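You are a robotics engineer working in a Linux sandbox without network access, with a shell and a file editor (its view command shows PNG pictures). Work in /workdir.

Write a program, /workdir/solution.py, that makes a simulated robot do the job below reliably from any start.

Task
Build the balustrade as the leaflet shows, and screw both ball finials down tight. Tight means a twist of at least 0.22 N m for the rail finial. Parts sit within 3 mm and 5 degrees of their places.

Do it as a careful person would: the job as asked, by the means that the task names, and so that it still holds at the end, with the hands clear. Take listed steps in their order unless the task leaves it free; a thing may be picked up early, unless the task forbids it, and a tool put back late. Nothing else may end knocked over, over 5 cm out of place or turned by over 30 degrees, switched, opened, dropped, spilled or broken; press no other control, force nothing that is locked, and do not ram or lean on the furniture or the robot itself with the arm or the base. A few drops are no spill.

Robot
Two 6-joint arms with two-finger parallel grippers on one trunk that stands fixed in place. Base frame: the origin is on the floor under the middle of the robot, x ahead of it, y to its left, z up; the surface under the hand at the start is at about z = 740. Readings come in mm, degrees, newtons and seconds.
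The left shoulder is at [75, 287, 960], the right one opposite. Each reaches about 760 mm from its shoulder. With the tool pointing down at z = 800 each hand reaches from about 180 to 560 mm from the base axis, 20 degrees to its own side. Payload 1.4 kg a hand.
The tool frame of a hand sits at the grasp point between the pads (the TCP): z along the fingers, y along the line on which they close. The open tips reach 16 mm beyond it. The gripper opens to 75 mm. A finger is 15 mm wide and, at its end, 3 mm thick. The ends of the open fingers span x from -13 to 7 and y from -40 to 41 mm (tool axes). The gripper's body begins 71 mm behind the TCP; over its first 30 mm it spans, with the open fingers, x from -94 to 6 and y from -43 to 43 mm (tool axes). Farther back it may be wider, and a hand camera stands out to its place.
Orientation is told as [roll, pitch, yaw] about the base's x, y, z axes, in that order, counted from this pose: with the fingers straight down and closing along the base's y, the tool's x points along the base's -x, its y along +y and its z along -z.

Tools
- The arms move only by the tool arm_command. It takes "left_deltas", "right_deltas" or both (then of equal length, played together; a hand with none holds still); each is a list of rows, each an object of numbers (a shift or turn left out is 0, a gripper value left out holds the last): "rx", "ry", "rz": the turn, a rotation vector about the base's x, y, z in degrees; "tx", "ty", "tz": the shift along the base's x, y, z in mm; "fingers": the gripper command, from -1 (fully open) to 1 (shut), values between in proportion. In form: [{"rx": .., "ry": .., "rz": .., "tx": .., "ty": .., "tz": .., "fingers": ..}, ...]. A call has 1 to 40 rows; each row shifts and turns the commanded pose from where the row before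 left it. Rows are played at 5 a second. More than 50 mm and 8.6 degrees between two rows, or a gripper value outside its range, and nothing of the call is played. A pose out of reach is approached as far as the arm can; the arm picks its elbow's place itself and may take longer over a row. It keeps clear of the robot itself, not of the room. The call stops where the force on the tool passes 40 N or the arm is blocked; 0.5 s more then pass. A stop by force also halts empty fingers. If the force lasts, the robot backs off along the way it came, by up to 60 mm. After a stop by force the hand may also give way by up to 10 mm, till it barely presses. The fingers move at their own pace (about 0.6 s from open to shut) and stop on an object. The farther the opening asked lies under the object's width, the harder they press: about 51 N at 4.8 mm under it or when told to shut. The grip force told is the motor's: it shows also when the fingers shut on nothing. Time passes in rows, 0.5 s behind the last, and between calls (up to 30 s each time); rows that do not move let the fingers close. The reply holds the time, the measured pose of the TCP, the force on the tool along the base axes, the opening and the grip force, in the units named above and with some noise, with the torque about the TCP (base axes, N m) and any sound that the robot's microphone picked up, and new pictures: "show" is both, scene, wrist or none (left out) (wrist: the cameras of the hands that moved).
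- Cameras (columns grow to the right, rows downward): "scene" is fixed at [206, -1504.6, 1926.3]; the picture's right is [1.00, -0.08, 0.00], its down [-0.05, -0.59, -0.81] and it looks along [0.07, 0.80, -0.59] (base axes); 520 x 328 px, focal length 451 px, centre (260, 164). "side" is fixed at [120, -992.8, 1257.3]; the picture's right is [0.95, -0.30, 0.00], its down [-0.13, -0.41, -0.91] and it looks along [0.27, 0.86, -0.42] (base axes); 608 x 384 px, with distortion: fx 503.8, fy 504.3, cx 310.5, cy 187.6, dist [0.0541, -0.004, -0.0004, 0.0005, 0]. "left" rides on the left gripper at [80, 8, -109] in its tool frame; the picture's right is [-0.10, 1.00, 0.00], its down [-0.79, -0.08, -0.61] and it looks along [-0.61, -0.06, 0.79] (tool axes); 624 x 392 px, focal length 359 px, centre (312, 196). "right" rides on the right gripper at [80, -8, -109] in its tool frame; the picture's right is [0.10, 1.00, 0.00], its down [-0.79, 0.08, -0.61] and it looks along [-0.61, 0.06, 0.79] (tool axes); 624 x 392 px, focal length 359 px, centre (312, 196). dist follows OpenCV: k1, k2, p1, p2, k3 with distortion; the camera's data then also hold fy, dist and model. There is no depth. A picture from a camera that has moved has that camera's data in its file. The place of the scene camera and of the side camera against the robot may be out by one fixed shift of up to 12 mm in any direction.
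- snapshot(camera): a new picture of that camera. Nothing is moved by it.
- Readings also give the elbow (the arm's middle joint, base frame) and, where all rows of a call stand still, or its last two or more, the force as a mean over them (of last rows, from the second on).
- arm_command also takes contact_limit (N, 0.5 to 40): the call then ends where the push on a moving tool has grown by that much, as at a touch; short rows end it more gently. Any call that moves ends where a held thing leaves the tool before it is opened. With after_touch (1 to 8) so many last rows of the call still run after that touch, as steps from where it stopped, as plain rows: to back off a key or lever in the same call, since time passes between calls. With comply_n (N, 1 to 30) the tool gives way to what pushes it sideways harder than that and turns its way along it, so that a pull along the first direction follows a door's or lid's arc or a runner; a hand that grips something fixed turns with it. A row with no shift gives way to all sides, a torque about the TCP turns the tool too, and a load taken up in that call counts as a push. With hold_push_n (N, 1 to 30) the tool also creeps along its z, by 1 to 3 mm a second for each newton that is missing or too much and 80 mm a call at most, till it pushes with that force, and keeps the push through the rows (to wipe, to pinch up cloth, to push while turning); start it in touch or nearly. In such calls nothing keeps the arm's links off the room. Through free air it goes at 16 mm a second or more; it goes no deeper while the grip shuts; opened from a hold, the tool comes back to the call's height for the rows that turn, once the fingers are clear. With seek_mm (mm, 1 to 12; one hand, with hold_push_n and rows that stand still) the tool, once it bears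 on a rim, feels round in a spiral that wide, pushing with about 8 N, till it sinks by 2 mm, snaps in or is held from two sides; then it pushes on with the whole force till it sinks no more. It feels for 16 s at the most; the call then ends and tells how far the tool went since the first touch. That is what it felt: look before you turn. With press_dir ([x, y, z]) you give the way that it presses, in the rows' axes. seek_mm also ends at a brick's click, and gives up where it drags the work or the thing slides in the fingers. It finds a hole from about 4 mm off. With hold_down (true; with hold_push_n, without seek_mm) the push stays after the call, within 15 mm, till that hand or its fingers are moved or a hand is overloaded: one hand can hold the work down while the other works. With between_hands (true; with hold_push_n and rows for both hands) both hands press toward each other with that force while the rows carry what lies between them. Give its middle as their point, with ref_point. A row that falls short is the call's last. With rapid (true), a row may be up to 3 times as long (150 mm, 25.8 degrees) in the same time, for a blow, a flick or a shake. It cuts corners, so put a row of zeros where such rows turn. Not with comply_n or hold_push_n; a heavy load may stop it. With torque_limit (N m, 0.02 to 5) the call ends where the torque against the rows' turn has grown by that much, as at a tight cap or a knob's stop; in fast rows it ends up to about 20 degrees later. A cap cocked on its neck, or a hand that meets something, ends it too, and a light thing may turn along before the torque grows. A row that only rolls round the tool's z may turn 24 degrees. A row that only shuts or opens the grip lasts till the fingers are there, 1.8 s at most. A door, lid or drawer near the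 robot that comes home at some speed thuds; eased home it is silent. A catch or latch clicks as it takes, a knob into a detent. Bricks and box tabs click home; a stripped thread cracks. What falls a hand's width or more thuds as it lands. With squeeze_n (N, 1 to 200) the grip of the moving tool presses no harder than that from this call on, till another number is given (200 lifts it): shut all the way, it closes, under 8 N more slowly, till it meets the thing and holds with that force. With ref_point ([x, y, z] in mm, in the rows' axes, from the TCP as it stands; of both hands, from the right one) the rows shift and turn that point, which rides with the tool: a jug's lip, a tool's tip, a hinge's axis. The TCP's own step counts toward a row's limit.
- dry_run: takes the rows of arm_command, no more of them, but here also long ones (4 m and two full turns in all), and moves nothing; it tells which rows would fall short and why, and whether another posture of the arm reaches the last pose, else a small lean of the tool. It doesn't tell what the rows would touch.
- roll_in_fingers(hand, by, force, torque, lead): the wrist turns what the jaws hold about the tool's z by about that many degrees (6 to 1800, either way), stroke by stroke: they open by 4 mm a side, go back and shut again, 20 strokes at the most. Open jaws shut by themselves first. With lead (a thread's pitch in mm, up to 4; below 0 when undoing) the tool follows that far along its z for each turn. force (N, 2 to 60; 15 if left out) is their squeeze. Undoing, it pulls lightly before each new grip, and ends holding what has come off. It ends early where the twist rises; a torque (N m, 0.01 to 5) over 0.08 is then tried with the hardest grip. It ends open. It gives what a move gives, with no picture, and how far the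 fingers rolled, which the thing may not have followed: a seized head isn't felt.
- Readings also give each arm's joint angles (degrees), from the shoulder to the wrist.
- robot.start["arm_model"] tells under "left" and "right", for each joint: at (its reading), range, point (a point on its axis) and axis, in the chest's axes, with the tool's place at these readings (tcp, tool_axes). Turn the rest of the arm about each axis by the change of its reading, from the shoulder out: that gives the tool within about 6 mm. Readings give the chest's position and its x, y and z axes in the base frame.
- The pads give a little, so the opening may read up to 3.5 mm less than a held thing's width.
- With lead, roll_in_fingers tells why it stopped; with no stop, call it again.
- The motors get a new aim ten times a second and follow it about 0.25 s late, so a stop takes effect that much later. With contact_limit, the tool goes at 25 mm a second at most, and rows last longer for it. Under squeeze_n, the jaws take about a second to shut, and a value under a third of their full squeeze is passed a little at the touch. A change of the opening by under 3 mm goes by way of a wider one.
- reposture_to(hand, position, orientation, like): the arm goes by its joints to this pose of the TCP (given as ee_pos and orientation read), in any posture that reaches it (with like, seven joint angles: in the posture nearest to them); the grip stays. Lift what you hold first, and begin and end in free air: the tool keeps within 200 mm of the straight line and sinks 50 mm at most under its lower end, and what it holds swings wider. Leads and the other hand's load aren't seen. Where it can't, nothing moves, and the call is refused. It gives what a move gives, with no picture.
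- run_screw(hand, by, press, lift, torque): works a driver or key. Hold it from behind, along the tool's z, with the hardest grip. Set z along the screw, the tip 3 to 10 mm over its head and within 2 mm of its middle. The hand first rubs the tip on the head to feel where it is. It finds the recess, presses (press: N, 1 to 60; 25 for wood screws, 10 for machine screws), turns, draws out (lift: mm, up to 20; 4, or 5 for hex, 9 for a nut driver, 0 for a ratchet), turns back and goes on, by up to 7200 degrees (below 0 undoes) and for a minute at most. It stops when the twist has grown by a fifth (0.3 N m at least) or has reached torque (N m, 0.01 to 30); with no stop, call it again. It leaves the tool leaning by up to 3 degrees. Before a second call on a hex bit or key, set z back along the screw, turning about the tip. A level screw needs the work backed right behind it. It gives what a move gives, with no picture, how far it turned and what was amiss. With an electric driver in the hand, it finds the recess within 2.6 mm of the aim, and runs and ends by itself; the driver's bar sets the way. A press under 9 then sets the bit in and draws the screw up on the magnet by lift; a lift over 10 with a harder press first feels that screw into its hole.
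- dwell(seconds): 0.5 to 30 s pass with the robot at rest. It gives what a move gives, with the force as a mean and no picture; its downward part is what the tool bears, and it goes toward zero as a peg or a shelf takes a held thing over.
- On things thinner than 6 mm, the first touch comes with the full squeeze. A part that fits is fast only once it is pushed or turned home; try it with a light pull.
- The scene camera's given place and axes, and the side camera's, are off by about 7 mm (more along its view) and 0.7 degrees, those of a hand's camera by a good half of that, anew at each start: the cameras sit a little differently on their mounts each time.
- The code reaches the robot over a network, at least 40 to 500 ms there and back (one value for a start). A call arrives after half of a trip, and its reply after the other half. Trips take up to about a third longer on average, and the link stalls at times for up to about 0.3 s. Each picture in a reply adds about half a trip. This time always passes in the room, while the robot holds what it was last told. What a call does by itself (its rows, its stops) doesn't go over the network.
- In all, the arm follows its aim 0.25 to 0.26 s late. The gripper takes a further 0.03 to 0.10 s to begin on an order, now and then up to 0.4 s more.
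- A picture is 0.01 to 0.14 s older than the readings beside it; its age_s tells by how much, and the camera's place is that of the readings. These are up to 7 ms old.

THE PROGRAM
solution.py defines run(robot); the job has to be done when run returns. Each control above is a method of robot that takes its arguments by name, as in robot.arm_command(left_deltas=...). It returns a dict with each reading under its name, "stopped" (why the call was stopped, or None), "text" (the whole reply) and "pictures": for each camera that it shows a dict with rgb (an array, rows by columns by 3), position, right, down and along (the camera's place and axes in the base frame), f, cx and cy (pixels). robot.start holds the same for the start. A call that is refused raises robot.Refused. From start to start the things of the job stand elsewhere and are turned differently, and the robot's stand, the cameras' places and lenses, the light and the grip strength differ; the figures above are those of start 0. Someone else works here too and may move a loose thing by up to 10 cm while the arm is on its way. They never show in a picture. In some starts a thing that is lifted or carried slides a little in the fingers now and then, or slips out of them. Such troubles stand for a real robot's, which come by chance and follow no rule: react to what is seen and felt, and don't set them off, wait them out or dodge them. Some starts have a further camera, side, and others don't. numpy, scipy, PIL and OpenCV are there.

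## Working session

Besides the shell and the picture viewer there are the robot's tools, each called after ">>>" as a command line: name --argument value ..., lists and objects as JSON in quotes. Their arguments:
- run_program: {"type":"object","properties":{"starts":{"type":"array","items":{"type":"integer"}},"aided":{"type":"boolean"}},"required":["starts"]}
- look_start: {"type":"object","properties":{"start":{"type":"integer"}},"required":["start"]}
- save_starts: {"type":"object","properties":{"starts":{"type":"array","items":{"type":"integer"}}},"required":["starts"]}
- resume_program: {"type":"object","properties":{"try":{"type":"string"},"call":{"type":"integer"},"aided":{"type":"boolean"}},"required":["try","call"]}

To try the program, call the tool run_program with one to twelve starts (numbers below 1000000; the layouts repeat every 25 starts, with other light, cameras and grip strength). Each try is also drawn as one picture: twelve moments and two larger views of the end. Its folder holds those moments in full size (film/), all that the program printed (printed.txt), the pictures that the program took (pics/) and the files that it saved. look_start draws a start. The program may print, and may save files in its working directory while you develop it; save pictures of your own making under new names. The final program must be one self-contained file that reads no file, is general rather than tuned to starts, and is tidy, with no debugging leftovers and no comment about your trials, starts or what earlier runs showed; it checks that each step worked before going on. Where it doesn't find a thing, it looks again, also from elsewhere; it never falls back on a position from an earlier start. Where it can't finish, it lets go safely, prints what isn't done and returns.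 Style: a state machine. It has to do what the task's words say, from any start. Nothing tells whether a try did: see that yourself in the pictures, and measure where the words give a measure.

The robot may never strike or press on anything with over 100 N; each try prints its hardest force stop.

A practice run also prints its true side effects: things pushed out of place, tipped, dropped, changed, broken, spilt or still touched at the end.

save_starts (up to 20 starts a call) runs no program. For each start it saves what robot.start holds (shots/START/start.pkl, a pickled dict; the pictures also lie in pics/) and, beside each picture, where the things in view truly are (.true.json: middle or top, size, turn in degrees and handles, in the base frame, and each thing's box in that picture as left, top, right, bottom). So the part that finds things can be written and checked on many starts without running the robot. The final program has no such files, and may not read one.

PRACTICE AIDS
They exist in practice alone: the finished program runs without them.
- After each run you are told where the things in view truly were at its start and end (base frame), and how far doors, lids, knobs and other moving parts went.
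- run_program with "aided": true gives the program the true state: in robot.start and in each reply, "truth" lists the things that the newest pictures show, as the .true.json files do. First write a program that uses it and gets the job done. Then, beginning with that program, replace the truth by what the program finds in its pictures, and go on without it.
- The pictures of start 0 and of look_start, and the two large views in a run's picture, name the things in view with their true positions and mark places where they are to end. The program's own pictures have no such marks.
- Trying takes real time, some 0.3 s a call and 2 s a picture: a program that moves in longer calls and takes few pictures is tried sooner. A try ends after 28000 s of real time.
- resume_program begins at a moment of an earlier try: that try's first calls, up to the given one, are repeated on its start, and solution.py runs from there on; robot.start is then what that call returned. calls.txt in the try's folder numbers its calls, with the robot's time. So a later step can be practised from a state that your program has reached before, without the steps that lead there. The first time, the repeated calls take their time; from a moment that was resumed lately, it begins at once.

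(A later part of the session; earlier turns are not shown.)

```bash
cd /workdir; cat src/10_geometry.py src/20_kinematics.py src/30_arm.py
```

```text
import base64
import lzma
import struct
from contextlib import suppress
from dataclasses import dataclass, field, replace
from enum import Enum, auto

import cv2
import numpy as np
from scipy.optimize import linear_sum_assignment
from scipy.spatial import cKDTree
from scipy.spatial.transform import Rotation

cv2.setNumThreads(1)


class Trouble(Exception):
    """A step did not work; the state machine decides what to do next."""


class NoWay(Trouble):
    """No clear way was found, and nothing has moved."""


# ---------------------------------------------------------------- geometry

EX, EY, UP = np.eye(3)
FLAT = EX + EY
TABLE_Z, BOARD_Z = 740.0, 755.0
TOOL_DOWN = np.diag([-1.0, 1.0, -1.0])


def norm(v):
    return np.linalg.norm(v, axis=-1)


def unit(v):
    return v / np.maximum(norm(v), 1e-9)[..., None]


def angle_between(a, b):
    return np.degrees(np.arccos(np.clip(np.sum(unit(a) * unit(b), -1), -1, 1)))


def heading(v):
    return np.degrees(np.arctan2(v[..., 1], v[..., 0]))


def unit_at(degrees):
    return np.stack([np.cos(np.radians(degrees)), np.sin(np.radians(degrees))], -1)


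def turn(vector):
    return Rotation.from_rotvec(np.radians(vector)).as_matrix()


def turn_vector(matrix):
    return np.degrees(Rotation.from_matrix(matrix).as_rotvec())


def about(axis, degrees):
    """Turns about coordinate axis 0, 1 or 2, for any array of angles."""
    c, s = np.cos(np.radians(degrees)), np.sin(np.radians(degrees))
    i, j = (axis + 1) % 3, (axis + 2) % 3
    matrix = np.zeros(np.shape(degrees) + (3, 3))
    matrix[..., axis, axis] = 1
    matrix[..., i, i] = matrix[..., j, j] = c
    matrix[..., j, i], matrix[..., i, j] = s, -s
    return matrix


def apply(matrix, v):
    return (matrix @ np.asarray(v, float)[..., None])[..., 0]


def inverse(matrix):
    return np.swapaxes(matrix, -1, -2)


def turn_onto(axis, start=UP):
    """The smallest turn that takes one direction to another."""
    across = np.cross(start, axis)
    return turn(angle_between(start, axis) * (unit(across) if norm(across) > 1e-6 else EX))


def riding(lever):
    """How a point at the end of a lever moves as the lever's root shifts (mm) and turns (degrees)."""
    return np.c_[np.eye(3), np.radians(np.cross(lever, np.eye(3)))]


def tool_axes(azimuth, lean):
    """Fingers down, leaning so that they point ahead along the azimuth."""
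    return about(2, azimuth) @ about(1, -np.asarray(lean, float)) @ TOOL_DOWN


@dataclass
class Solid:
    """A box whose upright edges are rounded; a cylinder where the radius fills it."""
    centre: np.ndarray
    half: tuple
    radius: float = 0.0
    axes: np.ndarray = field(default_factory=lambda: np.eye(3))

    def distance(self, points):
        d = np.abs((points - self.centre) @ self.axes) - self.half
        x, y, z = d[..., 0] + self.radius, d[..., 1] + self.radius, d[..., 2]
        side = np.hypot(np.maximum(x, 0), np.maximum(y, 0)) + np.minimum(np.maximum(x, y), 0) - self.radius
        return np.hypot(np.maximum(side, 0), np.maximum(z, 0)) + np.minimum(np.maximum(side, z), 0)


def cylinder(centre, radius, height, axis=UP):
    return Solid(np.asarray(centre, float), (radius, radius, height / 2), radius, turn_onto(axis))


def clearance(balls, solids, enough=40.0):
    """Least distance to the solids for each set of balls (x, y, z, radius); capped at `enough`."""
    x, y, z, radii = np.moveaxis(balls, -1, 0).reshape(4, -1).astype(np.float32)
    least, reach = np.full(len(radii), enough, np.float32), radii + np.float32(enough)
    for solid in solids:
        middle, half = solid.centre.tolist(), (np.abs(solid.axes) @ solid.half).tolist()
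        near = np.flatnonzero(np.abs(z - middle[2]) < half[2] + reach)
        for axis, values in ((1, y), (0, x)):
            near = near[np.abs(values[near] - middle[axis]) < half[axis] + reach[near]]
        if len(near):
            least[near] = np.minimum(least[near], solid.distance(np.c_[x[near], y[near], z[near]]) - radii[near])
    return least.reshape(balls.shape[:-1]).min(-1).astype(float)


# ---------------------------------------------------------------- the arms' build

SIDES = {"left": 1, "right": -1}
JOINT_AXES = (2, 1, 1, 1, 0, 2)
LINKS = np.array([[20, 0, 0], [0, 0, 264], [245, 0, 60], [0, 0, -74], [0, 0, 0], [-44, 0, -166.3]])
JOINT_LOW = np.array([-148.0, -88, -58, -178, -88, -118])
JOINT_HIGH = np.array([148.0, 118, 85, -2, 88, 118])
# Degrees by which a joint trails its command, against its motion and one-sidedly: unloaded, and per N m of load.
FRICTION = np.array([[0.42, 0.35, 0.15, 0.74, 0.82, 0.87], [0, 0.12, 0.16, 0.47, 0.95, 0]])
SAG = np.array([[0, 0.09, -0.08, -0.06, 0.03, 0], [0, -0.02, -0.02, 0.09, -0.42, 0]])
LASH = np.array([-0.15, -0.05, -0.03, -0.06, -0.16, -0.2])
STIFFNESS = np.array([1.4, 1.4, 1.4, 0.175, 0.175, 0.175])  # N m per degree
CAMERA_AXES = Rotation.from_matrix([[-0.0974, -0.787, -0.6093], [0.9953, -0.0772, -0.0595],
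                                    [-0.0002, -0.6121, 0.7908]]).as_matrix()
CAMERA_PLACE = np.array([80.0, 7.9, -109.9])
FULL_GAP = 75.0
TRUEST_POSE = np.array([0.0, 30, -7, -23, 0, 0])            # where the tool's place is read without error

# Balls (x, y, z, radius) that fill a hand, in tool axes; a finger's y counts from its inner face.
FINGER_BALLS = np.array(
    [[x, thick / 2, z, max(thick / 2, 2.5)]
     for z, back, thick, count in [(13.5, -2, 3, 2), (8, -7, 4, 3), (1, -13, 5, 3), (-7, -17, 6, 3), (-16, -22, 8, 3),
                                   (-28, -30, 13, 3), (-42, -46, 19, 3), (-58, -94, 24, 5)]
     for x in np.linspace(back + max(thick / 2, 2.5), 7.5 - max(thick / 2, 2.5), count)])
PALM_BALLS = np.array(
    [[x, y, -78, 12] for x in (-84, -64, -44, -24, -4) for y in (-33, -11, 11, 33)]
    + [[-44, 0, z, 31] for z in (-105, -135, -165)] + [[-78, 0, -98, 20]]
    + [[x, x / 11, -123, 8] for x in (-5, 10, 25, 40, 55)] + [[87, 8, -121, 21]], float)
ROBOT_BODY = [Solid(np.array([-20.0, 0, 862]), (175, 425, 38)), cylinder([-120, 0, 1300], 45, 800),
              cylinder([60, 300, 950], 55, 130), cylinder([60, -300, 950], 55, 130)]


class Build:
    """One arm's kinematics, with the errors of its joint readings, its camera's mount and its stand."""

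    # joint offsets, camera shift and turn, stand shift and turn, joint flex per N m, offsets that pass with the posture
    USUAL = np.r_[0, 0.05, 0.1, 0, 0, 0.5, np.zeros(10), -0.9, 0, 0, 0.04, 0.08, 0.37, 0.62, np.zeros(7)]
    SPREAD = np.r_[0.45, 0.35, 0.3, 2.7, 1.6, 2, 3, 2.2, 4, 0.3, 0.3, 0.3, 0.8, 0.8, 0.6, 0.15, 0.3, 1e-3,
                   1e-3, 0.01, 0.02, 0.08, 0.08, 1e-3, 0.09, 0.08, 0.08, 0.13, 0.13, 0.15]

    def __init__(self, side, errors=USUAL):
        self.side, self.errors, self.offsets = side, errors, errors[:6]
        mirror = np.diag([1.0, side, 1.0])
        self.camera_place = mirror @ CAMERA_PLACE + errors[6:9]
        self.camera_axes = mirror @ CAMERA_AXES @ np.diag([side, 1.0, 1.0]) @ turn(errors[9:12])
        self.root, self.root_axes = np.array([60.0, 300.0 * side, 960.0]), np.eye(3)
        ideal = self.chain(TRUEST_POSE)[0][6]
        self.root_axes = turn(errors[15:18])
        self.root = self.root + ideal - self.tool(TRUEST_POSE)[0] + errors[12:15]
        self.offsets = errors[:6] + errors[24:]

    def chain(self, angles):
        """Places and axes of the six joints and of the tool, for true joint angles."""
        place, axes = np.broadcast_to(self.root, angles.shape[:-1] + (3,)), self.root_axes
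        places, frames = [place], []
        for j in range(6):
            axes = axes @ about(JOINT_AXES[j], angles[..., j])
            place = place + axes @ LINKS[j]
            places.append(place)
            frames.append(axes)
        return places, frames + [axes @ TOOL_DOWN]

    def burden(self, joints):
        """The torque (N m) that the arm's own weight puts on each joint."""
        places, frames = self.chain(joints)
        weights = [((places[1] + places[2]) / 2, 1.47), ((places[2] + places[3]) / 2, 0.98),
                   ((places[3] + places[4]) / 2, 0.47), (places[4] - 20 * frames[4][..., 2], 0.4),
                   (places[6] + frames[6] @ [-44, 0, -100], 0.7)]
        torque = np.zeros(joints.shape)
        for j in range(1, 5):
            lever = sum(mass * (place - places[j]) for place, mass in weights[j - 1:])
            axis = frames[j][..., JOINT_AXES[j]]
            torque[..., j] = 9.81e-3 * (lever[..., 0] * axis[..., 1] - lever[..., 1] * axis[..., 0])
        return torque

    def misreading(self, joints, way=0.0):
        """True minus read joint angles: a fixed offset, bending under the arm's weight, and backlash."""
        return self.offsets + self.errors[18:24] * self.burden(joints) + LASH * way

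    def tool(self, joints, way=0.0):
        places, frames = self.chain(joints + self.misreading(joints, way))
        return places[6], frames[6]

    def camera(self, joints, way=0.0):
        place, axes = self.tool(joints, way)
        return place + axes @ self.camera_place, axes @ self.camera_axes

    def slopes(self, joints):
        """How the tool and the camera shift (mm) and turn (degrees) with each of the errors."""
        builds = [self] + [Build(self.side, self.errors + nudge) for nudge in 1e-3 * np.eye(len(self.errors))]
        place, axes = map(np.array, zip(*[build.tool(joints) for build in builds]))
        eye = place + apply(axes, [build.camera_place for build in builds])
        eye_axes = axes @ [build.camera_axes for build in builds]
        return [1e3 * np.c_[p[1:] - p[0], turn_vector(a[1:] @ a[0].T)].T for p, a in ((place, axes), (eye, eye_axes))]

    def solve(self, place, axes):
        """The joint readings that put the tool at a pose; NaN where it is out of reach."""
        wrist = (place - 44 * axes[..., 0] - 166.3 * axes[..., 2] - self.root) @ self.root_axes
        yaw = heading(wrist)
        m = about(2, -yaw) @ self.root_axes.T @ axes @ TOOL_DOWN
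        pitch = np.arctan2(m[..., 0, 2], m[..., 2, 2])
        out = np.hypot(wrist[..., 0], wrist[..., 1]) - 20 + 74 * np.sin(pitch)
        up = wrist[..., 2] + 74 * np.cos(pitch)
        span, upper, fore = np.hypot(out, up), 264.0, np.hypot(245, 60)
        with np.errstate(invalid="ignore"):
            shoulder = np.arctan2(out, up) - np.arccos((upper ** 2 + span ** 2 - fore ** 2) / (2 * upper * span))
            elbow = np.arccos((span ** 2 - upper ** 2 - fore ** 2) / (2 * upper * fore)) - np.arctan2(245, 60)
        angles = np.degrees(np.stack([np.radians(yaw), shoulder, elbow, pitch - shoulder - elbow,
                                      np.arcsin(np.clip(-m[..., 1, 2], -1, 1)),
                                      np.arctan2(m[..., 1, 0], m[..., 1, 1])], -1))
        return angles - self.misreading(angles)

    def jacobian(self, joints):
        """Tool motion (m and rad) per radian of each joint."""
        places, frames = self.chain(joints)
        axes = np.array([frames[j][:, JOINT_AXES[j]] for j in range(6)])
        return np.vstack([np.cross(axes, places[6] - np.array(places[:6])).T / 1000, axes.T])

    def balls(self, joints, gap, load=()):
        """Balls that fill the hand, its load and the arm, for each row of joints; the fingers come first."""
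        places, frames = self.chain(joints + self.misreading(joints))
        finger = FINGER_BALLS + [0, gap / 2, 0, 0]
        hand = np.vstack([finger, finger * [1, -1, 1, 1], PALM_BALLS * [1, self.side, 1, 1], np.reshape(load, (-1, 4))])
        arm = [(places[4] + 55 * frames[3][..., 0], 38), (places[4] + 30 * frames[3][..., 2], 36), (places[3], 40)]
        arm += [(places[3] + share * (places[2] - places[3]), 38) for share in (0.2, 0.4, 0.6, 0.8, 1.0)]
        centres = np.concatenate([places[6][:, None] + hand[:, :3] @ inverse(frames[6]),
                                  np.stack([centre for centre, _ in arm], 1)], 1)
        radii = np.r_[hand[:, 3], [radius for _, radius in arm]]
        return np.concatenate([centres, np.broadcast_to(radii[:, None], centres.shape[:2] + (1,))], -1)


def joint_room(joints):
    """Degrees to the nearest end of a joint's range; negative out of reach."""
    return np.nan_to_num(np.minimum(joints - JOINT_LOW, JOINT_HIGH - joints).min(-1), nan=-99.0)


IDEAL = {name: Build(side, 0 * Build.USUAL) for name, side in SIDES.items()}


def read_joints(reply, name):
    """Joint readings in this program's convention, sharpened by the finer reading of the tool's place."""
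    q, side = reply[name + "_joint angles"], SIDES[name]
    joints = np.array([-side * q[0], q[1], q[3] - 90, q[4] - 90, side * (q[5] - 90), side * q[6]])
    jacobian = IDEAL[name].jacobian(joints)[:3] * np.radians(1000)
    miss = reply[name + "_ee_pos"] - IDEAL[name].tool(joints)[0]
    return joints + jacobian.T @ np.linalg.solve(jacobian @ jacobian.T + 9 * np.eye(3), miss)


# ---------------------------------------------------------------- moving an arm

RANDOM = np.random.default_rng(0)
OPEN, SHUT = -1.0, 1.0


def fingers_for(gap):
    return float(np.clip(1 - 2 * gap / FULL_GAP, OPEN, SHUT))


@dataclass(eq=False)
class View:
    """A hand camera's picture, with the joint readings it was taken at."""
    arm: "Arm"
    rgb: np.ndarray
    focal: float
    joints: np.ndarray
    way: np.ndarray
    surfaces: np.ndarray = None
    slopes: dict = None

    def camera(self):
        return self.arm.build.camera(self.joints, self.way)

    def lens(self, shrink=1):
        rows, columns = np.array(self.rgb.shape[:2]) / shrink
        return np.array([[self.focal / shrink, 0, (columns - 1) / 2], [0, self.focal / shrink, (rows - 1) / 2], [0, 0, 1]])

    def shows(self, ray, margin):
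        """Whether a direction in the camera's axes lies in the picture, by this many pixels."""
        return (np.abs(ray[:2]) * self.focal < (self.lens()[:2, 2] - margin) * ray[2]).all()

    def bareness(self):
        """For each cell of the picture, how surely it shows the bench or its furniture."""
        return self.surfaces[..., 1:5].sum(2)

    def bare_at(self, point):
        """Whether the picture shows nothing but bench where a thing at this point would appear."""
        place, axes = self.camera()
        seen = (point - place) @ axes
        pixels = (seen + 4 * np.vstack([EX, EY, -EX, -EY])) @ self.lens(4).T
        cells = np.clip(np.round(pixels[:, 1::-1] / pixels[:, 2:]), 0, np.array(self.surfaces.shape[:2]) - 1)
        return self.shows(seen, 15) and self.bareness()[tuple(cells.astype(int).T)].min() > 0.7


class Arm:
    """Plans in joint space, and leads the soft joints by as much as their friction holds them back."""

    def __init__(self, robot, name):
        self.robot, self.name, self.build = robot, name, Build(SIDES[name])
        self.other = None
        self.held = None        # the part in the fingers, in tool axes
        self.weight = 0.0       # N that the arm bears of it
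        self.shunned = []       # postures in which something has gone wrong
        self.way, self.trim = np.zeros(6), np.zeros(6)
        self.read(robot.start)
        self.command, self.goal = self.joints.copy(), self.joints.copy()

    def read(self, reply):
        self.joints, self.gap = read_joints(reply, self.name), reply[self.name + "_finger_gap"]

    def note(self, reply):
        self.read(reply)
        self.other.read(reply)
        return reply

    def load(self):
        return self.held.balls() if self.held else ()

    def leaning(self):
        """The side of its backlash on which each joint rests."""
        return np.clip((self.command - self.joints) / 0.5, -1, 1)

    def pose(self):
        return self.build.tool(self.joints, self.leaning())

    def aimed_pose(self):
        return self.build.tool(self.goal)

    def picture(self):
        shot = self.play([self.command], show="wrist")["pictures"][self.name]
        return View(self, shot["rgb"], shot["f"], self.joints, self.leaning())

    def anchor(self):
        """Commands the pose the arm is in, after a call that left the commanded pose unknown."""
        place, axes = IDEAL[self.name].tool(self.joints)
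        self.command, self.goal, self.trim = self.joints.copy(), self.joints.copy(), np.zeros(6)
        with suppress(self.robot.Refused):
            self.note(self.robot.reposture_to(
                hand=self.name, position=place.tolist(),
                orientation=Rotation.from_matrix(axes @ TOOL_DOWN).as_euler("xyz", degrees=True).tolist()))

    def play(self, commands, fingers=None, rest=0, **options):
        """Sends joint commands as rows of tool motion."""
        path = np.vstack([self.command, commands])
        places, axes = IDEAL[self.name].tool(path)
        counts = 1 + np.maximum(norm(np.diff(places, axis=0)) / 46, norm(turn_vector(axes[1:] @ inverse(axes[:-1]))) / 8)
        path = np.vstack([path[0]] + [np.linspace(a, b, int(n) + 1)[1:] for a, b, n in zip(path, path[1:], counts)])
        path = np.vstack([path] + [path[-1]] * rest)
        places, axes = IDEAL[self.name].tool(path)
        steps = np.c_[np.diff(places, axis=0), turn_vector(axes[1:] @ inverse(axes[:-1]))]
        rows = [dict(zip(("tx", "ty", "tz", "rx", "ry", "rz"), step)) for step in steps.tolist()]
        if fingers is not None:
            rows[0]["fingers"] = float(fingers)
        for first in range(0, len(rows), 40):
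            reply = self.note(self.robot.arm_command(**{self.name + "_deltas": rows[first:first + 40]}, **options))
            self.command = path[min(first + 40, len(rows))]
            if reply["stopped"] or "out of reach" in reply["text"]:
                self.shunned.append(self.goal)
                self.anchor()
                raise Trouble(f"the {self.name} arm was held up: {reply['stopped'] or 'out of reach'}")
        return reply

    def follow(self, goals, push=0.0, **options):
        """Takes the joints through these readings; `push` is a force (N) for the tool to press with."""
        if joint_room(goals).min() < -2:
            raise NoWay(f"the {self.name} arm cannot go that way")
        force, commands = push + self.weight * UP, []
        for goal, burden in zip(goals, self.build.burden(goals)):
            self.way = np.where(np.abs(goal - self.goal) > 0.03, np.sign(goal - self.goal), self.way)
            self.goal = goal
            extra = self.build.jacobian(goal)[:3].T @ force / STIFFNESS if force.any() else 0
            lag = (FRICTION[0] + FRICTION[1] * np.abs(burden)) * self.way + SAG[0] + SAG[1] * burden
            commands.append(goal + lag + self.trim + extra)
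        return self.play(np.clip(commands, JOINT_LOW - [0, 0, 6, 0, 0, 0], JOINT_HIGH), **options)

    def slide(self, place, axes=None, step=12.0, **options):
        """A straight move of the tool, `step` mm a row."""
        start, start_axes = self.aimed_pose()
        twist = np.zeros(3) if axes is None else turn_vector(axes @ start_axes.T)
        shares = np.linspace(0, 1, 2 + int(max(norm(place - start) / step, norm(twist) / 4)))[1:, None]
        return self.follow(self.build.solve(start + shares * (place - start), turn(shares * twist) @ start_axes), **options)

    def settle(self, place, axes, back, tolerance=1.0, tries=4):
        """Comes in from `back` again and again, with the command trimmed each time, until the tool rests on the spot."""
        goal = self.build.solve(place, axes)
        run_up = goal - self.build.solve(place + back, axes)
        way = np.where(run_up < 0, -1.0, 1.0)
        swing = way * np.maximum(0.8 - np.abs(run_up), 0)
        path = (goal - np.outer([1, 1, 1, 0.75, 0.5, 0.25, 0.1, 0], run_up)
                - np.outer([0, 1, 1, 0.5, 0, 0, 0, 0], swing))
        along = unit(back)
        for attempt in range(tries):
            self.follow(path, rest=1)
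            miss = self.pose()[0] - place
            if norm(miss - miss @ along * along) < tolerance and abs(miss @ along) < 2 * tolerance:
                break
            if attempt + 1 < tries:
                self.trim = np.clip(self.trim + (0.7 if attempt == 0 else 0.5) * self.shortfall(), -5, 5)
        return miss

    def shortfall(self):
        return self.goal - self.joints - LASH * self.leaning()

    def grip(self, fingers, **options):
        self.play([self.command], fingers=fingers, **options)
        return self.gap

    def open_to(self, gap):
        return self.grip(fingers_for(gap))

    def relax(self, **options):
        """Takes the pose that the arm is in as its goal, so that it presses on nothing."""
        self.way, self.trim = np.zeros(6), np.zeros(6)
        self.goal = self.joints.copy()
        self.follow(self.goal[None], **options)

    def body(self):
        return self.build.balls(self.joints[None], self.gap, self.load())[0]

    def room(self, joints, solids, gap=None):
        """Clearance of the arm from the solids, the robot's body and the other arm, for each row of joints."""
        balls = self.build.balls(joints, self.gap if gap is None else gap, self.load())
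        return np.minimum(clearance(balls, solids + ROBOT_BODY), self.room_from_other(balls))

    def room_from_other(self, balls):
        least, theirs = np.full(len(balls), 100.0), self.other.body()
        near = np.flatnonzero((norm(balls[:, -8:, None, :3] - theirs[-8:, :3]).min((1, 2)) < 520))
        for size in np.unique(np.ceil(theirs[:, 3] / 14)) if len(near) else ():
            group = theirs[np.ceil(theirs[:, 3] / 14) == size]
            apart = cKDTree(group[:, :3]).query(balls[near, :, :3], distance_upper_bound=150)[0]
            least[near] = np.minimum(least[near], (apart - balls[near, :, 3]).min(1) - group[:, 3].max() - 5)
        return least

    def travel(self, goal, solids, margin=25.0, gap=None, **options):
        """Moves through free air to a goal in joint space, along the shortest clear curve of many tried."""
        if joint_room(goal) < 0:
            raise NoWay(f"the {self.name} arm does not reach there")
        start, count = self.goal, 900
        options["fingers"] = None if gap is None else fingers_for(gap)
        s = np.linspace(0, 1, 41)[:, None]
        weights = np.c_[(1 - s) ** 3, 3 * s * (1 - s) ** 2, 3 * s * s * (1 - s), s ** 3]
        bend = (RANDOM.normal(size=(count, 1, 6)) + 0.7 * RANDOM.normal(size=(count, 2, 6))) * [14, 18, 18, 22, 18, 24]
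        bend = (bend + [0, -14, -16, 10, 0, 0]) * np.linspace(0, 1.8, count)[:, None, None]
        shares = RANDOM.uniform([-0.1, 0.5], [0.5, 1.1], (count, 2))[..., None]
        shares[0, :, 0] = 1 / 3, 2 / 3
        inner = np.clip(start + shares * (goal - start) + bend, JOINT_LOW + 2, JOINT_HIGH - 2)
        curves = weights @ np.concatenate([np.tile(start, (count, 1, 1)), inner, np.tile(goal, (count, 1, 1))], 1)
        ends = self.room(np.array([start, goal]), solids, gap) - 1
        for batch in np.split(curves, [1, 10] + list(range(40, count, 60))):
            places = self.build.chain(batch)[0][6]
            gone = np.c_[np.zeros(len(batch)), np.cumsum(norm(np.diff(places, axis=1)), axis=1)]
            needed = np.minimum(margin, np.minimum(ends[0] + 0.25 * gone, ends[1] + 0.25 * (gone[:, -1:] - gone)))
            clear = (self.room(batch.reshape(-1, 6), solids, gap).reshape(gone.shape) >= needed).all(1)
            if clear.any():
                return self.run_along(batch[np.argmin(np.where(clear, gone[:, -1], np.inf))], **options)
        raise NoWay(f"the {self.name} arm finds no clear way")

    def run_along(self, curve, speed=1.0, **options):
        places, axes = self.build.tool(curve)
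        rows = np.max([norm(np.diff(places, axis=0)) / 42, norm(turn_vector(axes[1:] @ inverse(axes[:-1]))) / 7.3,
                       np.abs(np.diff(curve, axis=0)).max(1) / 8], axis=0) / speed
        rows *= 1 + np.maximum(-38 - curve[1:, 2], 0) / 14     # a stretched elbow magnifies the force reading
        rows = np.r_[0, np.cumsum(rows + 1e-6)]
        t = np.linspace(0, 1, int(1.2 * rows[-1]) + 3)[1:]
        eased = (0.6 * t + 0.4 * t * t * (3 - 2 * t)) * rows[-1]
        self.trim = np.zeros(6)
        return self.follow(np.column_stack([np.interp(eased, rows, joint) for joint in curve.T]), **options)

    def viewpoints(self, target, distances, spots, solids, margin=25.0):
        """Clear poses from which the camera has the target at one of these spots (tangents off its axis)."""
        radial = heading(target - self.build.root)
        azimuth, lean, distance, spot = (grid.ravel() for grid in np.meshgrid(
            radial + np.arange(-100, 101, 12.5), np.arange(-20, 71, 10), distances, np.arange(len(spots))))
        axes = tool_axes(azimuth, lean)
        sight = apply(axes @ self.build.camera_axes, unit(np.c_[spots, np.ones(len(spots))])[spot])
        eye = target - sight * distance[:, None]
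        joints = self.build.solve(eye - axes @ self.build.camera_place, axes)
        keep = np.flatnonzero(joint_room(joints) > 5)
        keep = keep[self.room(joints[keep], solids, 0) > margin]
        return joints[keep], eye[keep]
```

```bash
cd /workdir; cat src/40_parts.py src/78_hands.py src/75_lookout.py
```

```text
# ---------------------------------------------------------------- the parts and their seats

@dataclass(frozen=True)
class Shape:
    count: int
    radius: float       # half the width at which it is gripped
    height: float
    holds: tuple        # heights over its middle at which the fingers may take it
    reversible: bool    # fits either way up
    weight: float       # N


SHAPES = {
    "cover": Shape(2, 25.0, 18, (-0.5,), False, 0.5),
    "rod": Shape(3, 6.0, 164, (-30, -15, 0, 20, 45), True, 0.5),
    "sleeve": Shape(2, 11.5, 46, (0, 12), True, 0.3),
    "cup": Shape(1, 19.0, 30, (-5, -2), False, 0.5),
    "urn": Shape(1, 23.0, 62, (4.5,), False, 1.0),
    "bead": Shape(2, 19.5, 33, (0,), True, 0.5),
    "rail": Shape(1, 18.0, 18, (1, 4), False, 5.0),
    "collar": Shape(2, 17.5, 12, (2.5,), True, 0.3),
    "finial": Shape(2, 17.7, 46, (5.3,), False, 0.8),
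}
ROUND_KINDS = ("cover", "sleeve", "cup", "bead", "urn", "collar", "finial")
POST_X, HOLE_X, RAIL_LENGTH = 125.0, 60.0, 304.0
BEAM_TOP, ROD_TOP, SHOULDER, STUD_TOP = 40.0, 179.0, 167.0, 209.0    # over the table
BASE_FEATURES = ([("hole", np.array([x, 0, BEAM_TOP])) for x in (-HOLE_X, 0, HOLE_X)]
                 + [(kind, np.array([x, 0, z])) for kind, z in (("shoulder", SHOULDER), ("stud", STUD_TOP))
                    for x in (-POST_X, POST_X)])


@dataclass(eq=False)
class Seat:
    """A part's place: how far along the base, and how high its middle, over the table."""
    step: int
    kind: str
    x: float
    z: float
    top: float          # the part has to come in from over this height
    filled: bool = False
    tight: bool = False

    @property
    def hover(self):
        """Height of the part's middle while it waits to go in."""
        return self.top + SHAPES[self.kind].height / 2 + 22

    @property
    def entry(self):
        """Height of the part's middle as it meets the close fit."""
        return (SHOULDER if self.kind == "cover" else self.top) + SHAPES[self.kind].height / 2


def leaflet_seats():
    posts, outer = (-POST_X, POST_X), (-HOLE_X, HOLE_X)
    return ([Seat(2, "cover", x, 49, STUD_TOP) for x in posts]
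            + [Seat(3, "rod", x, ROD_TOP - 82, BEAM_TOP) for x in (0, *outer)]
            + [Seat(4, "cup", 0, 55, ROD_TOP)] + [Seat(4, "sleeve", x, 63, ROD_TOP) for x in outer]
            + [Seat(5, "urn", 0, 101, ROD_TOP)] + [Seat(5, "bead", x, 102.5, ROD_TOP) for x in outer]
            + [Seat(6, "rail", 0, 176, STUD_TOP)]
            + [Seat(7, "collar", x, 191, STUD_TOP) for x in posts]
            + [Seat(8, "finial", x, 220, STUD_TOP) for x in posts])


@dataclass(eq=False)
class Part:
    """A part at a pose: z runs along its bore, and x along the rail."""
    kind: str
    centre: np.ndarray
    axes: np.ndarray
    marks: tuple = ()

    @property
    def shape(self):
        return SHAPES[self.kind]

    @property
    def tilt(self):
        return angle_between(self.axes[:, 2], UP)

    def turned(self, matrix):
        return replace(self, axes=self.axes @ matrix)

    def landmarks(self):
        """What the eye sees of it: kind, place and axis of each feature."""
        x, _, z = self.axes.T
        if self.kind == "rod":
            return [("tip", self.centre + end * self.shape.height / 2 * z, end * z) for end in (1, -1)]
        if self.kind == "rail":
            return [("eye", self.centre + end * POST_X * x + self.shape.height / 2 * z, -end * x) for end in (-1, 1)]
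        return [(self.kind, self.centre, z)]

    def solid(self):
        shape = self.shape
        if self.kind == "rail":
            return Solid(self.centre, (RAIL_LENGTH / 2, shape.radius, shape.height / 2), 0, self.axes)
        return Solid(self.centre, (shape.radius, shape.radius, shape.height / 2), shape.radius, self.axes)

    def balls(self):
        """Balls that roughly fill it."""
        shape = self.shape
        if self.kind == "rail":
            inside, radius = [[x, y, 0] for x in np.linspace(-143, 143, 14) for y in (-9, 9)], 11
        elif shape.height > 1.5 * shape.radius:
            radius, end = shape.radius, max(shape.height / 2 - shape.radius, 0)
            inside = np.outer(np.linspace(-end, end, 2 + int(end / 7)), UP)
        else:
            radius = shape.height / 2
            inside = about(2, np.arange(0, 360, 45)) @ [shape.radius - radius, 0, 0]
        return np.c_[self.centre + inside @ self.axes.T, np.full(len(inside), radius)]


@dataclass
class Base:
    """The balustrade's base, standing at x, y and turned by yaw."""
    pose: np.ndarray

    @property
    def axes(self):
        return about(2, self.pose[2])

    def point(self, x, z):
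        return np.r_[self.pose[:2], TABLE_Z] + self.axes @ [x, 0, z]

    def seated(self, seat):
        return Part(seat.kind, self.point(seat.x, seat.z), self.axes)

    def footing(self):
        return ([Solid(self.point(0, 24), (158, 27, 16), 0, self.axes)]
                + [Solid(self.point(x, 4), (32, 65, 4), 0, self.axes) for x in (-POST_X, POST_X)])

    def posts(self):
        return [cylinder(self.point(x, top / 2), radius, top)
                for x in (-POST_X, POST_X) for radius, top in ((12, SHOULDER), (4.5, STUD_TOP))]


# ---------------------------------------------------------------- handling parts

FULL_SQUEEZE, LIGHT_SQUEEZE = 200, 15
THREAD_PITCH, THREAD_LENGTH = 1.25, 10.0
TIGHT_ENOUGH = 0.32     # N m over the arm's own friction


def width_fits(kind, gap):
    return 0.7 * 2 * SHAPES[kind].radius - 3 < gap < 2 * SHAPES[kind].radius + 3


class Hands:
    """The skills; each raises Trouble where what it sees or feels is not as it should be."""

    def __init__(self, scene, planner, lookout):
        self.scene, self.planner, self.lookout = scene, planner, lookout

    def come_over(self, arm, place, axes, **options):
        self.lookout.engage(arm).travel(arm.build.solve(place, axes), self.scene.solids(), rest=1, **options)

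    def pick(self, move):
        arm, scene, kind = move.arm, self.scene, move.part.kind
        place, axes = hand_pose(move.part, move.grip)
        self.come_over(arm, place + move.rise * UP, axes, gap=opening(kind), squeeze_n=FULL_SQUEEZE)
        view = self.lookout.look(arm)
        part = scene.refreshed(move.part)
        if view.bare_at(part.centre):
            raise Trouble(f"the {kind} is gone")
        if norm(part.centre - move.part.centre) > 6:
            raise Trouble(f"the {kind} has been moved")
        place, axes = hand_pose(part, move.grip)
        arm.slide(place + 20 * UP)
        if norm(arm.settle(place, axes, 20 * UP)) > 4:
            raise Trouble(f"the fingers do not get round the {kind}")
        if not width_fits(kind, arm.grip(SHUT)):
            raise Trouble(f"the fingers have not closed on the {kind}")
        scene.take_up(arm, part)
        arm.weight = part.shape.weight
        arm.slide(place + move.rise * UP, step=10, rest=1)

    def study_load(self, arm, helped, spots=()):
        """Finds how the part sits in the fingers, with the other hand's camera if need be. True if it was seen."""
        scene, marks = self.scene, arm.held.marks[arm.held.kind == "rod":]
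        before = scene.chart.pictures
        for sliding in (1, 8):
            scene.allow_sliding(arm, sliding)
            sight = self.lookout.look(arm).camera()[1][:, 2]
            if helped or not scene.fresh(marks):
                for spot in spots or [scene.chart.place(mark) for mark in marks]:
                    with suppress(NoWay):
                        self.lookout.inspect(spot, 45 if arm.held.kind == "rail" else 28, across=sight)
            if min(mark.seen for mark in marks) > before:
                break
        self.lookout.engage(arm)
        if not width_fits(arm.held.kind, arm.gap):
            raise Trouble(f"the {arm.held.kind} has left the fingers")
        arm.held = scene.refreshed(arm.held)

    def release(self, arm, lands, height):
        """Lets go without strain in the arm, and rises until the part, were it still held, would be at this height."""
        rise = height - (arm.pose()[0] + arm.pose()[1] @ arm.held.centre)[2]
        part = self.scene.let_go(arm, lands)
        arm.relax(fingers=fingers_for(opening(part.kind)), rest=3)
        arm.slide(arm.aimed_pose()[0] + rise * UP, step=15)
        return part

    def set_down(self, arm, rest):
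        rest, drop = self.planner.way_down(arm, rest)
        place, axes = hand_pose(rest, arm.held)
        self.come_over(arm, place + LIFT * UP, axes)
        self.study_load(arm, False)
        place, axes = hand_pose(rest, arm.held)
        arm.settle(place + (drop + 8) * UP, axes, 20 * UP, 2.0, tries=2)
        arm.slide(place + (drop or -1.5) * UP, step=3, rest=1)
        self.release(arm, rest, rest.centre[2] + LIFT)

    def fit(self, arm, seat, turned, drop, helped):
        """Puts the held part in its seat, letting go `drop` over it. False if the way in has to be planned anew."""
        scene = self.scene

        def pose(height):
            return hand_pose(scene.on_line(seat, height).turned(turned), arm.held)

        planned, before = pose(seat.hover), scene.chart.pictures
        self.come_over(arm, *planned)
        scene.loosen_base(0.5)
        ends = (-POST_X, POST_X) if seat.kind == "rail" else (seat.x,)
        self.study_load(arm, helped or seat.kind in ("rod", "rail"), [scene.base.point(x, seat.top + 20) for x in ends])
        if max(mark.seen for mark in scene.base_marks()) <= before:
            self.look_at_base(25)
        place, axes = pose(seat.hover)
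        if norm(place - planned[0]) > 6 or norm(turn_vector(axes @ planned[1].T)) > 4:
            return False
        arm.settle(*pose(seat.entry + 4), 15 * UP, 0.8, tries=5)
        if seat.kind == "finial":
            self.start_thread(arm, *pose(seat.entry - 5))
        elif not self.lower(arm, pose, seat.entry - 10, seat.z + (drop or -1.5)):
            arm.relax()
            arm.slide(*pose(seat.hover), step=10)
            scene.loosen_base(1.5)
            raise Trouble(f"the {seat.kind} does not go in")
        self.release(arm, scene.on_line(seat, seat.z + THREAD_LENGTH * (seat.kind == "finial")), TABLE_Z + seat.hover)
        scene.loosen_base(1.0)
        return True

    def look_at_base(self, doubt):
        """Finds the base again, wherever near its old place it now stands."""
        self.scene.loosen_base(doubt)
        for _ in range(4):
            self.lookout.inspect(self.scene.base.point(0, 110), 45, (300, 360), self.scene.base.axes[:, 0])
            if self.scene.fresh(self.scene.chart.of("base")):
                return
        raise Trouble("the base is not to be seen")

    def lower(self, arm, pose, first, last):
        """Goes down by stages, working the part loose where it catches. False if it stays caught."""
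        for stage, height in enumerate(np.linspace(first, last, 2 + int((first - last) / 25))):
            place, axes = pose(height)
            arm.slide(place, axes, step=8 if stage else 3.5, push=-0.5 * UP, rest=1)
            for radius in (2, 3.5, 5, None):
                if arm.pose()[0][2] < place[2] + 4:
                    break
                if radius is None:
                    return False
                self.wiggle(arm, place, axes, radius)
        return True

    @staticmethod
    def wiggle(arm, place, axes, radius):
        angles = np.arange(0, 450, 30)
        swell = np.minimum(1, np.minimum(angles + 30, angles[-1] - angles) / 60)[:, None]
        twists = about(2, 0.3 * radius * swell[:, 0] * np.sin(np.radians(2 * angles)))
        arm.follow(arm.build.solve(place + radius * swell * about(2, angles)[:, :, 0], twists @ axes), push=-0.8 * radius * UP, rest=1)

    @staticmethod
    def start_thread(arm, place, axes):
        arm.slide(place, axes, step=3, rest=1)
        centre, twists = place + axes @ arm.held.centre, about(2, -np.arange(4, 73, 4))
        arm.follow(arm.build.solve(centre + twists @ (place - centre), twists @ axes), rest=1)

    def tighten(self, seat, finial):
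        """Turns a finial down stroke by stroke, until the lightly closed fingers slip on it."""
        ball, gap = finial.centre * UP + self.scene.base.point(seat.x, 0) * FLAT + finial.shape.holds[0] * UP, opening("finial")
        lowest = TABLE_Z + seat.z + finial.shape.holds[0]
        arm, lean, azimuths = self.planner.orbit(ball, gap)
        axes = tool_axes(azimuths, lean)
        places = -axes @ [-2, 0, 3]
        self.come_over(arm, ball + places[0] + LIFT * UP, axes[0], gap=gap, squeeze_n=LIGHT_SQUEEZE)
        arm.settle(ball + places[0], axes[0], 20 * UP)
        idle = arm.follow(arm.build.solve(ball + places, axes)[1:], rest=2)[arm.name + "_moment"][2]
        turned, firm = 0.0, 0
        while firm < 2 and turned < 1.6 * 360 * THREAD_LENGTH / THREAD_PITCH:
            arm.follow(arm.build.solve(ball + places, axes)[-2::-2])
            arm.settle(ball + places[0], axes[0], 6 * UP, 1.5, tries=2)
            if not width_fits("finial", arm.grip(SHUT)):
                raise Trouble("the fingers have not closed on the finial")
            twist = arm.follow(arm.build.solve(ball + places, axes)[1:], rest=2)[arm.name + "_moment"][2] - idle
            firm = firm + 1 if twist > TIGHT_ENOUGH else 0
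            arm.relax(fingers=fingers_for(gap), rest=3)
            turned += azimuths[0] - azimuths[-1]
            ball[2] = max(lowest, ball[2] - THREAD_PITCH * (azimuths[0] - azimuths[-1]) / 360)
        arm.slide(arm.aimed_pose()[0] + LIFT * UP)
        self.scene.marked(self.scene.on_line(seat, seat.z), None, 4.0, 0.5)
        self.scene.chart.drop(*finial.marks)
        return firm >= 2

    def tow(self, arm, axes, end, pull):
        """Pulls the base by a post, held so lightly that it can turn in the fingers."""
        scene = self.scene
        start = scene.base.point(end * POST_X, TOW_HEIGHT)
        self.come_over(arm, start + 110 * UP, axes, gap=50, squeeze_n=LIGHT_SQUEEZE)
        arm.slide(start + 20 * UP)
        arm.settle(start, axes, 20 * UP, 1.5, tries=3)
        if not 17 < arm.grip(SHUT) < 27:
            raise Trouble("the fingers have not closed on the post")
        goal = start + np.r_[pull, 0]
        try:
            arm.slide(goal, step=6, rest=1)
            arm.slide(goal + np.clip((goal - arm.pose()[0]) * FLAT, -30, 30), step=6, rest=1)
            arm.relax(rest=1)
        finally:
            scene.move_base(towed(scene.base.pose, end, (arm.pose()[0] - start)[:2]))
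        arm.open_to(50)
        arm.slide(arm.aimed_pose()[0] + 110 * UP)
        self.look_at_base(8)

    def withdraw(self, arm):
        """Opens an empty hand, and rises until hand and load are clear."""
        if not arm.held:
            arm.relax(fingers=fingers_for(arm.gap + 12), rest=3)
        place, axes = arm.aimed_pose()
        path = arm.build.solve(place + np.outer(np.arange(0, 200, 10), UP), axes)
        path = path[np.minimum.accumulate(joint_room(path)) > 0]
        clear = np.flatnonzero(arm.room(path, self.scene.solids()) > 20) if len(path) else ()
        if len(path):
            arm.follow(path[:clear[0] + 1 if len(clear) else None])


# ---------------------------------------------------------------- looking round

PARKED = np.array([70.0, -10, -10, -20, 0, 0])
SURVEY = np.array([[40.0, -10, 15, -10, 5, 0], [25, 0, 20, -25, -40, 105], [-10, 10, 5, -20, -30, 85], [0, 0, 5, -15, 5, 10],
                   [-65, 0, 20, -15, 40, -95], [-30, -5, 25, -35, 45, -100], [-10, 25, -25, -15, 0, -105],
                   [20, 20, -15, -10, 20, -105], [20, 30, -20, -10, 40, -80]])
# The space that things on the bench may fill, as long as nothing is known of them.
UNSEEN = [Solid(np.array([400.0, 0, 850]), (700, 1200, 105)), Solid(np.array([820.0, 0, 900]), (400, 1200, 110))]
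PICTURE_SPOTS = ((-0.4, -0.22), (0, -0.28), (0.4, -0.22))     # clear of the fingers


def mirrored(joints, arm):
    return joints * np.where([1, 0, 0, 0, 1, 1], arm.build.side, 1)


class Lookout:
    """Takes the hand cameras to where they see what is asked."""

    def __init__(self, scene):
        self.scene, self.arms = scene, scene.arms

    def look(self, arm):
        return self.scene.absorb(arm.picture())

    def park(self, arm, solids=None):
        goal = mirrored(PARKED, arm)
        if np.abs(arm.goal - goal).max() > 1:
            arm.travel(goal, solids or self.scene.solids())

    def engage(self, arm):
        """Gets the other arm out of this one's way, unless it holds a part."""
        if not arm.other.held:
            self.park(arm.other)
        return arm

    def survey(self):
        views = []
        for arm in self.arms:
            self.park(arm, UNSEEN)
        for arm in self.arms:
            for joints in mirrored(SURVEY, arm):
                with suppress(Trouble):
                    arm.travel(joints, UNSEEN, 15, gap=0, rest=1)
                    views.append(arm.picture())
            self.park(arm, UNSEEN)
        self.scene.calibrate(views)
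        self.scene.fit_furniture()

    def inspect(self, point, slope=65, distances=(170, 230), across=0 * UP):
        """A picture of a point by a free hand, from about this slope and, if that can be, across this direction."""
        solids = self.scene.solids() + ([] if self.scene.base else UNSEEN)
        active = [np.abs(arm.goal - mirrored(PARKED, arm)).max() > 1 for arm in self.arms]
        for index in np.argsort(reach_to(point) - 120 * np.array(active) + RANDOM.normal(0, 25, 2)):
            arm = self.arms[index]
            if arm.held:
                continue
            self.engage(arm)
            for farther in (1, 1.6):
                joints, eyes = arm.viewpoints(point, farther * np.array(distances), PICTURE_SPOTS, solids)
                if len(joints):
                    costs = (np.abs(joints - arm.goal).max(1) / 70 + self.hindrance(arm, point, eyes, slope, across)
                             + RANDOM.exponential(0.4, len(joints)))
                    for best in np.argsort(costs)[:3]:
                        with suppress(NoWay):
                            arm.travel(joints[best], solids, gap=0, rest=1)
                            return self.look(arm)
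        raise NoWay("no camera can be brought to look there")

    def hindrance(self, arm, point, eyes, slope, across):
        sights = unit(eyes - point)
        lines = np.linspace(point + 45 * sights, eyes, 16, axis=1)
        lines = np.concatenate([lines, np.full(lines.shape[:2] + (1,), 4.0)], -1)
        hidden = np.minimum(clearance(lines, self.scene.things() + ROBOT_BODY), arm.room_from_other(lines)) < 2
        return (4 * hidden + np.abs(90 - angle_between(sights, UP) - slope) / 15
                + 2.5 * (unit(sights * FLAT) @ unit(across * FLAT)) ** 2 + norm(eyes - point) / 150)

    def search(self, hint):
        """Looks at the place nearest to the hint where a part could lie unseen; False if there is none left."""
        places = self.scene.floor.hiding_places()
        places = places[reach_to(places).min(1) < 720]
        known = self.scene.things() + ROBOT_BODY + (self.scene.base.footing() if self.scene.base else [])
        places = places[clearance(np.c_[places, np.zeros(len(places))][:, None], known, 30) > 22]
        if not len(places):
            return False
        place = places[norm((places - hint) * FLAT).argmin()]
        with suppress(NoWay):
            self.inspect(place, 70, (260, 330))
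        self.scene.floor.give_up_around(place)
        return True
```

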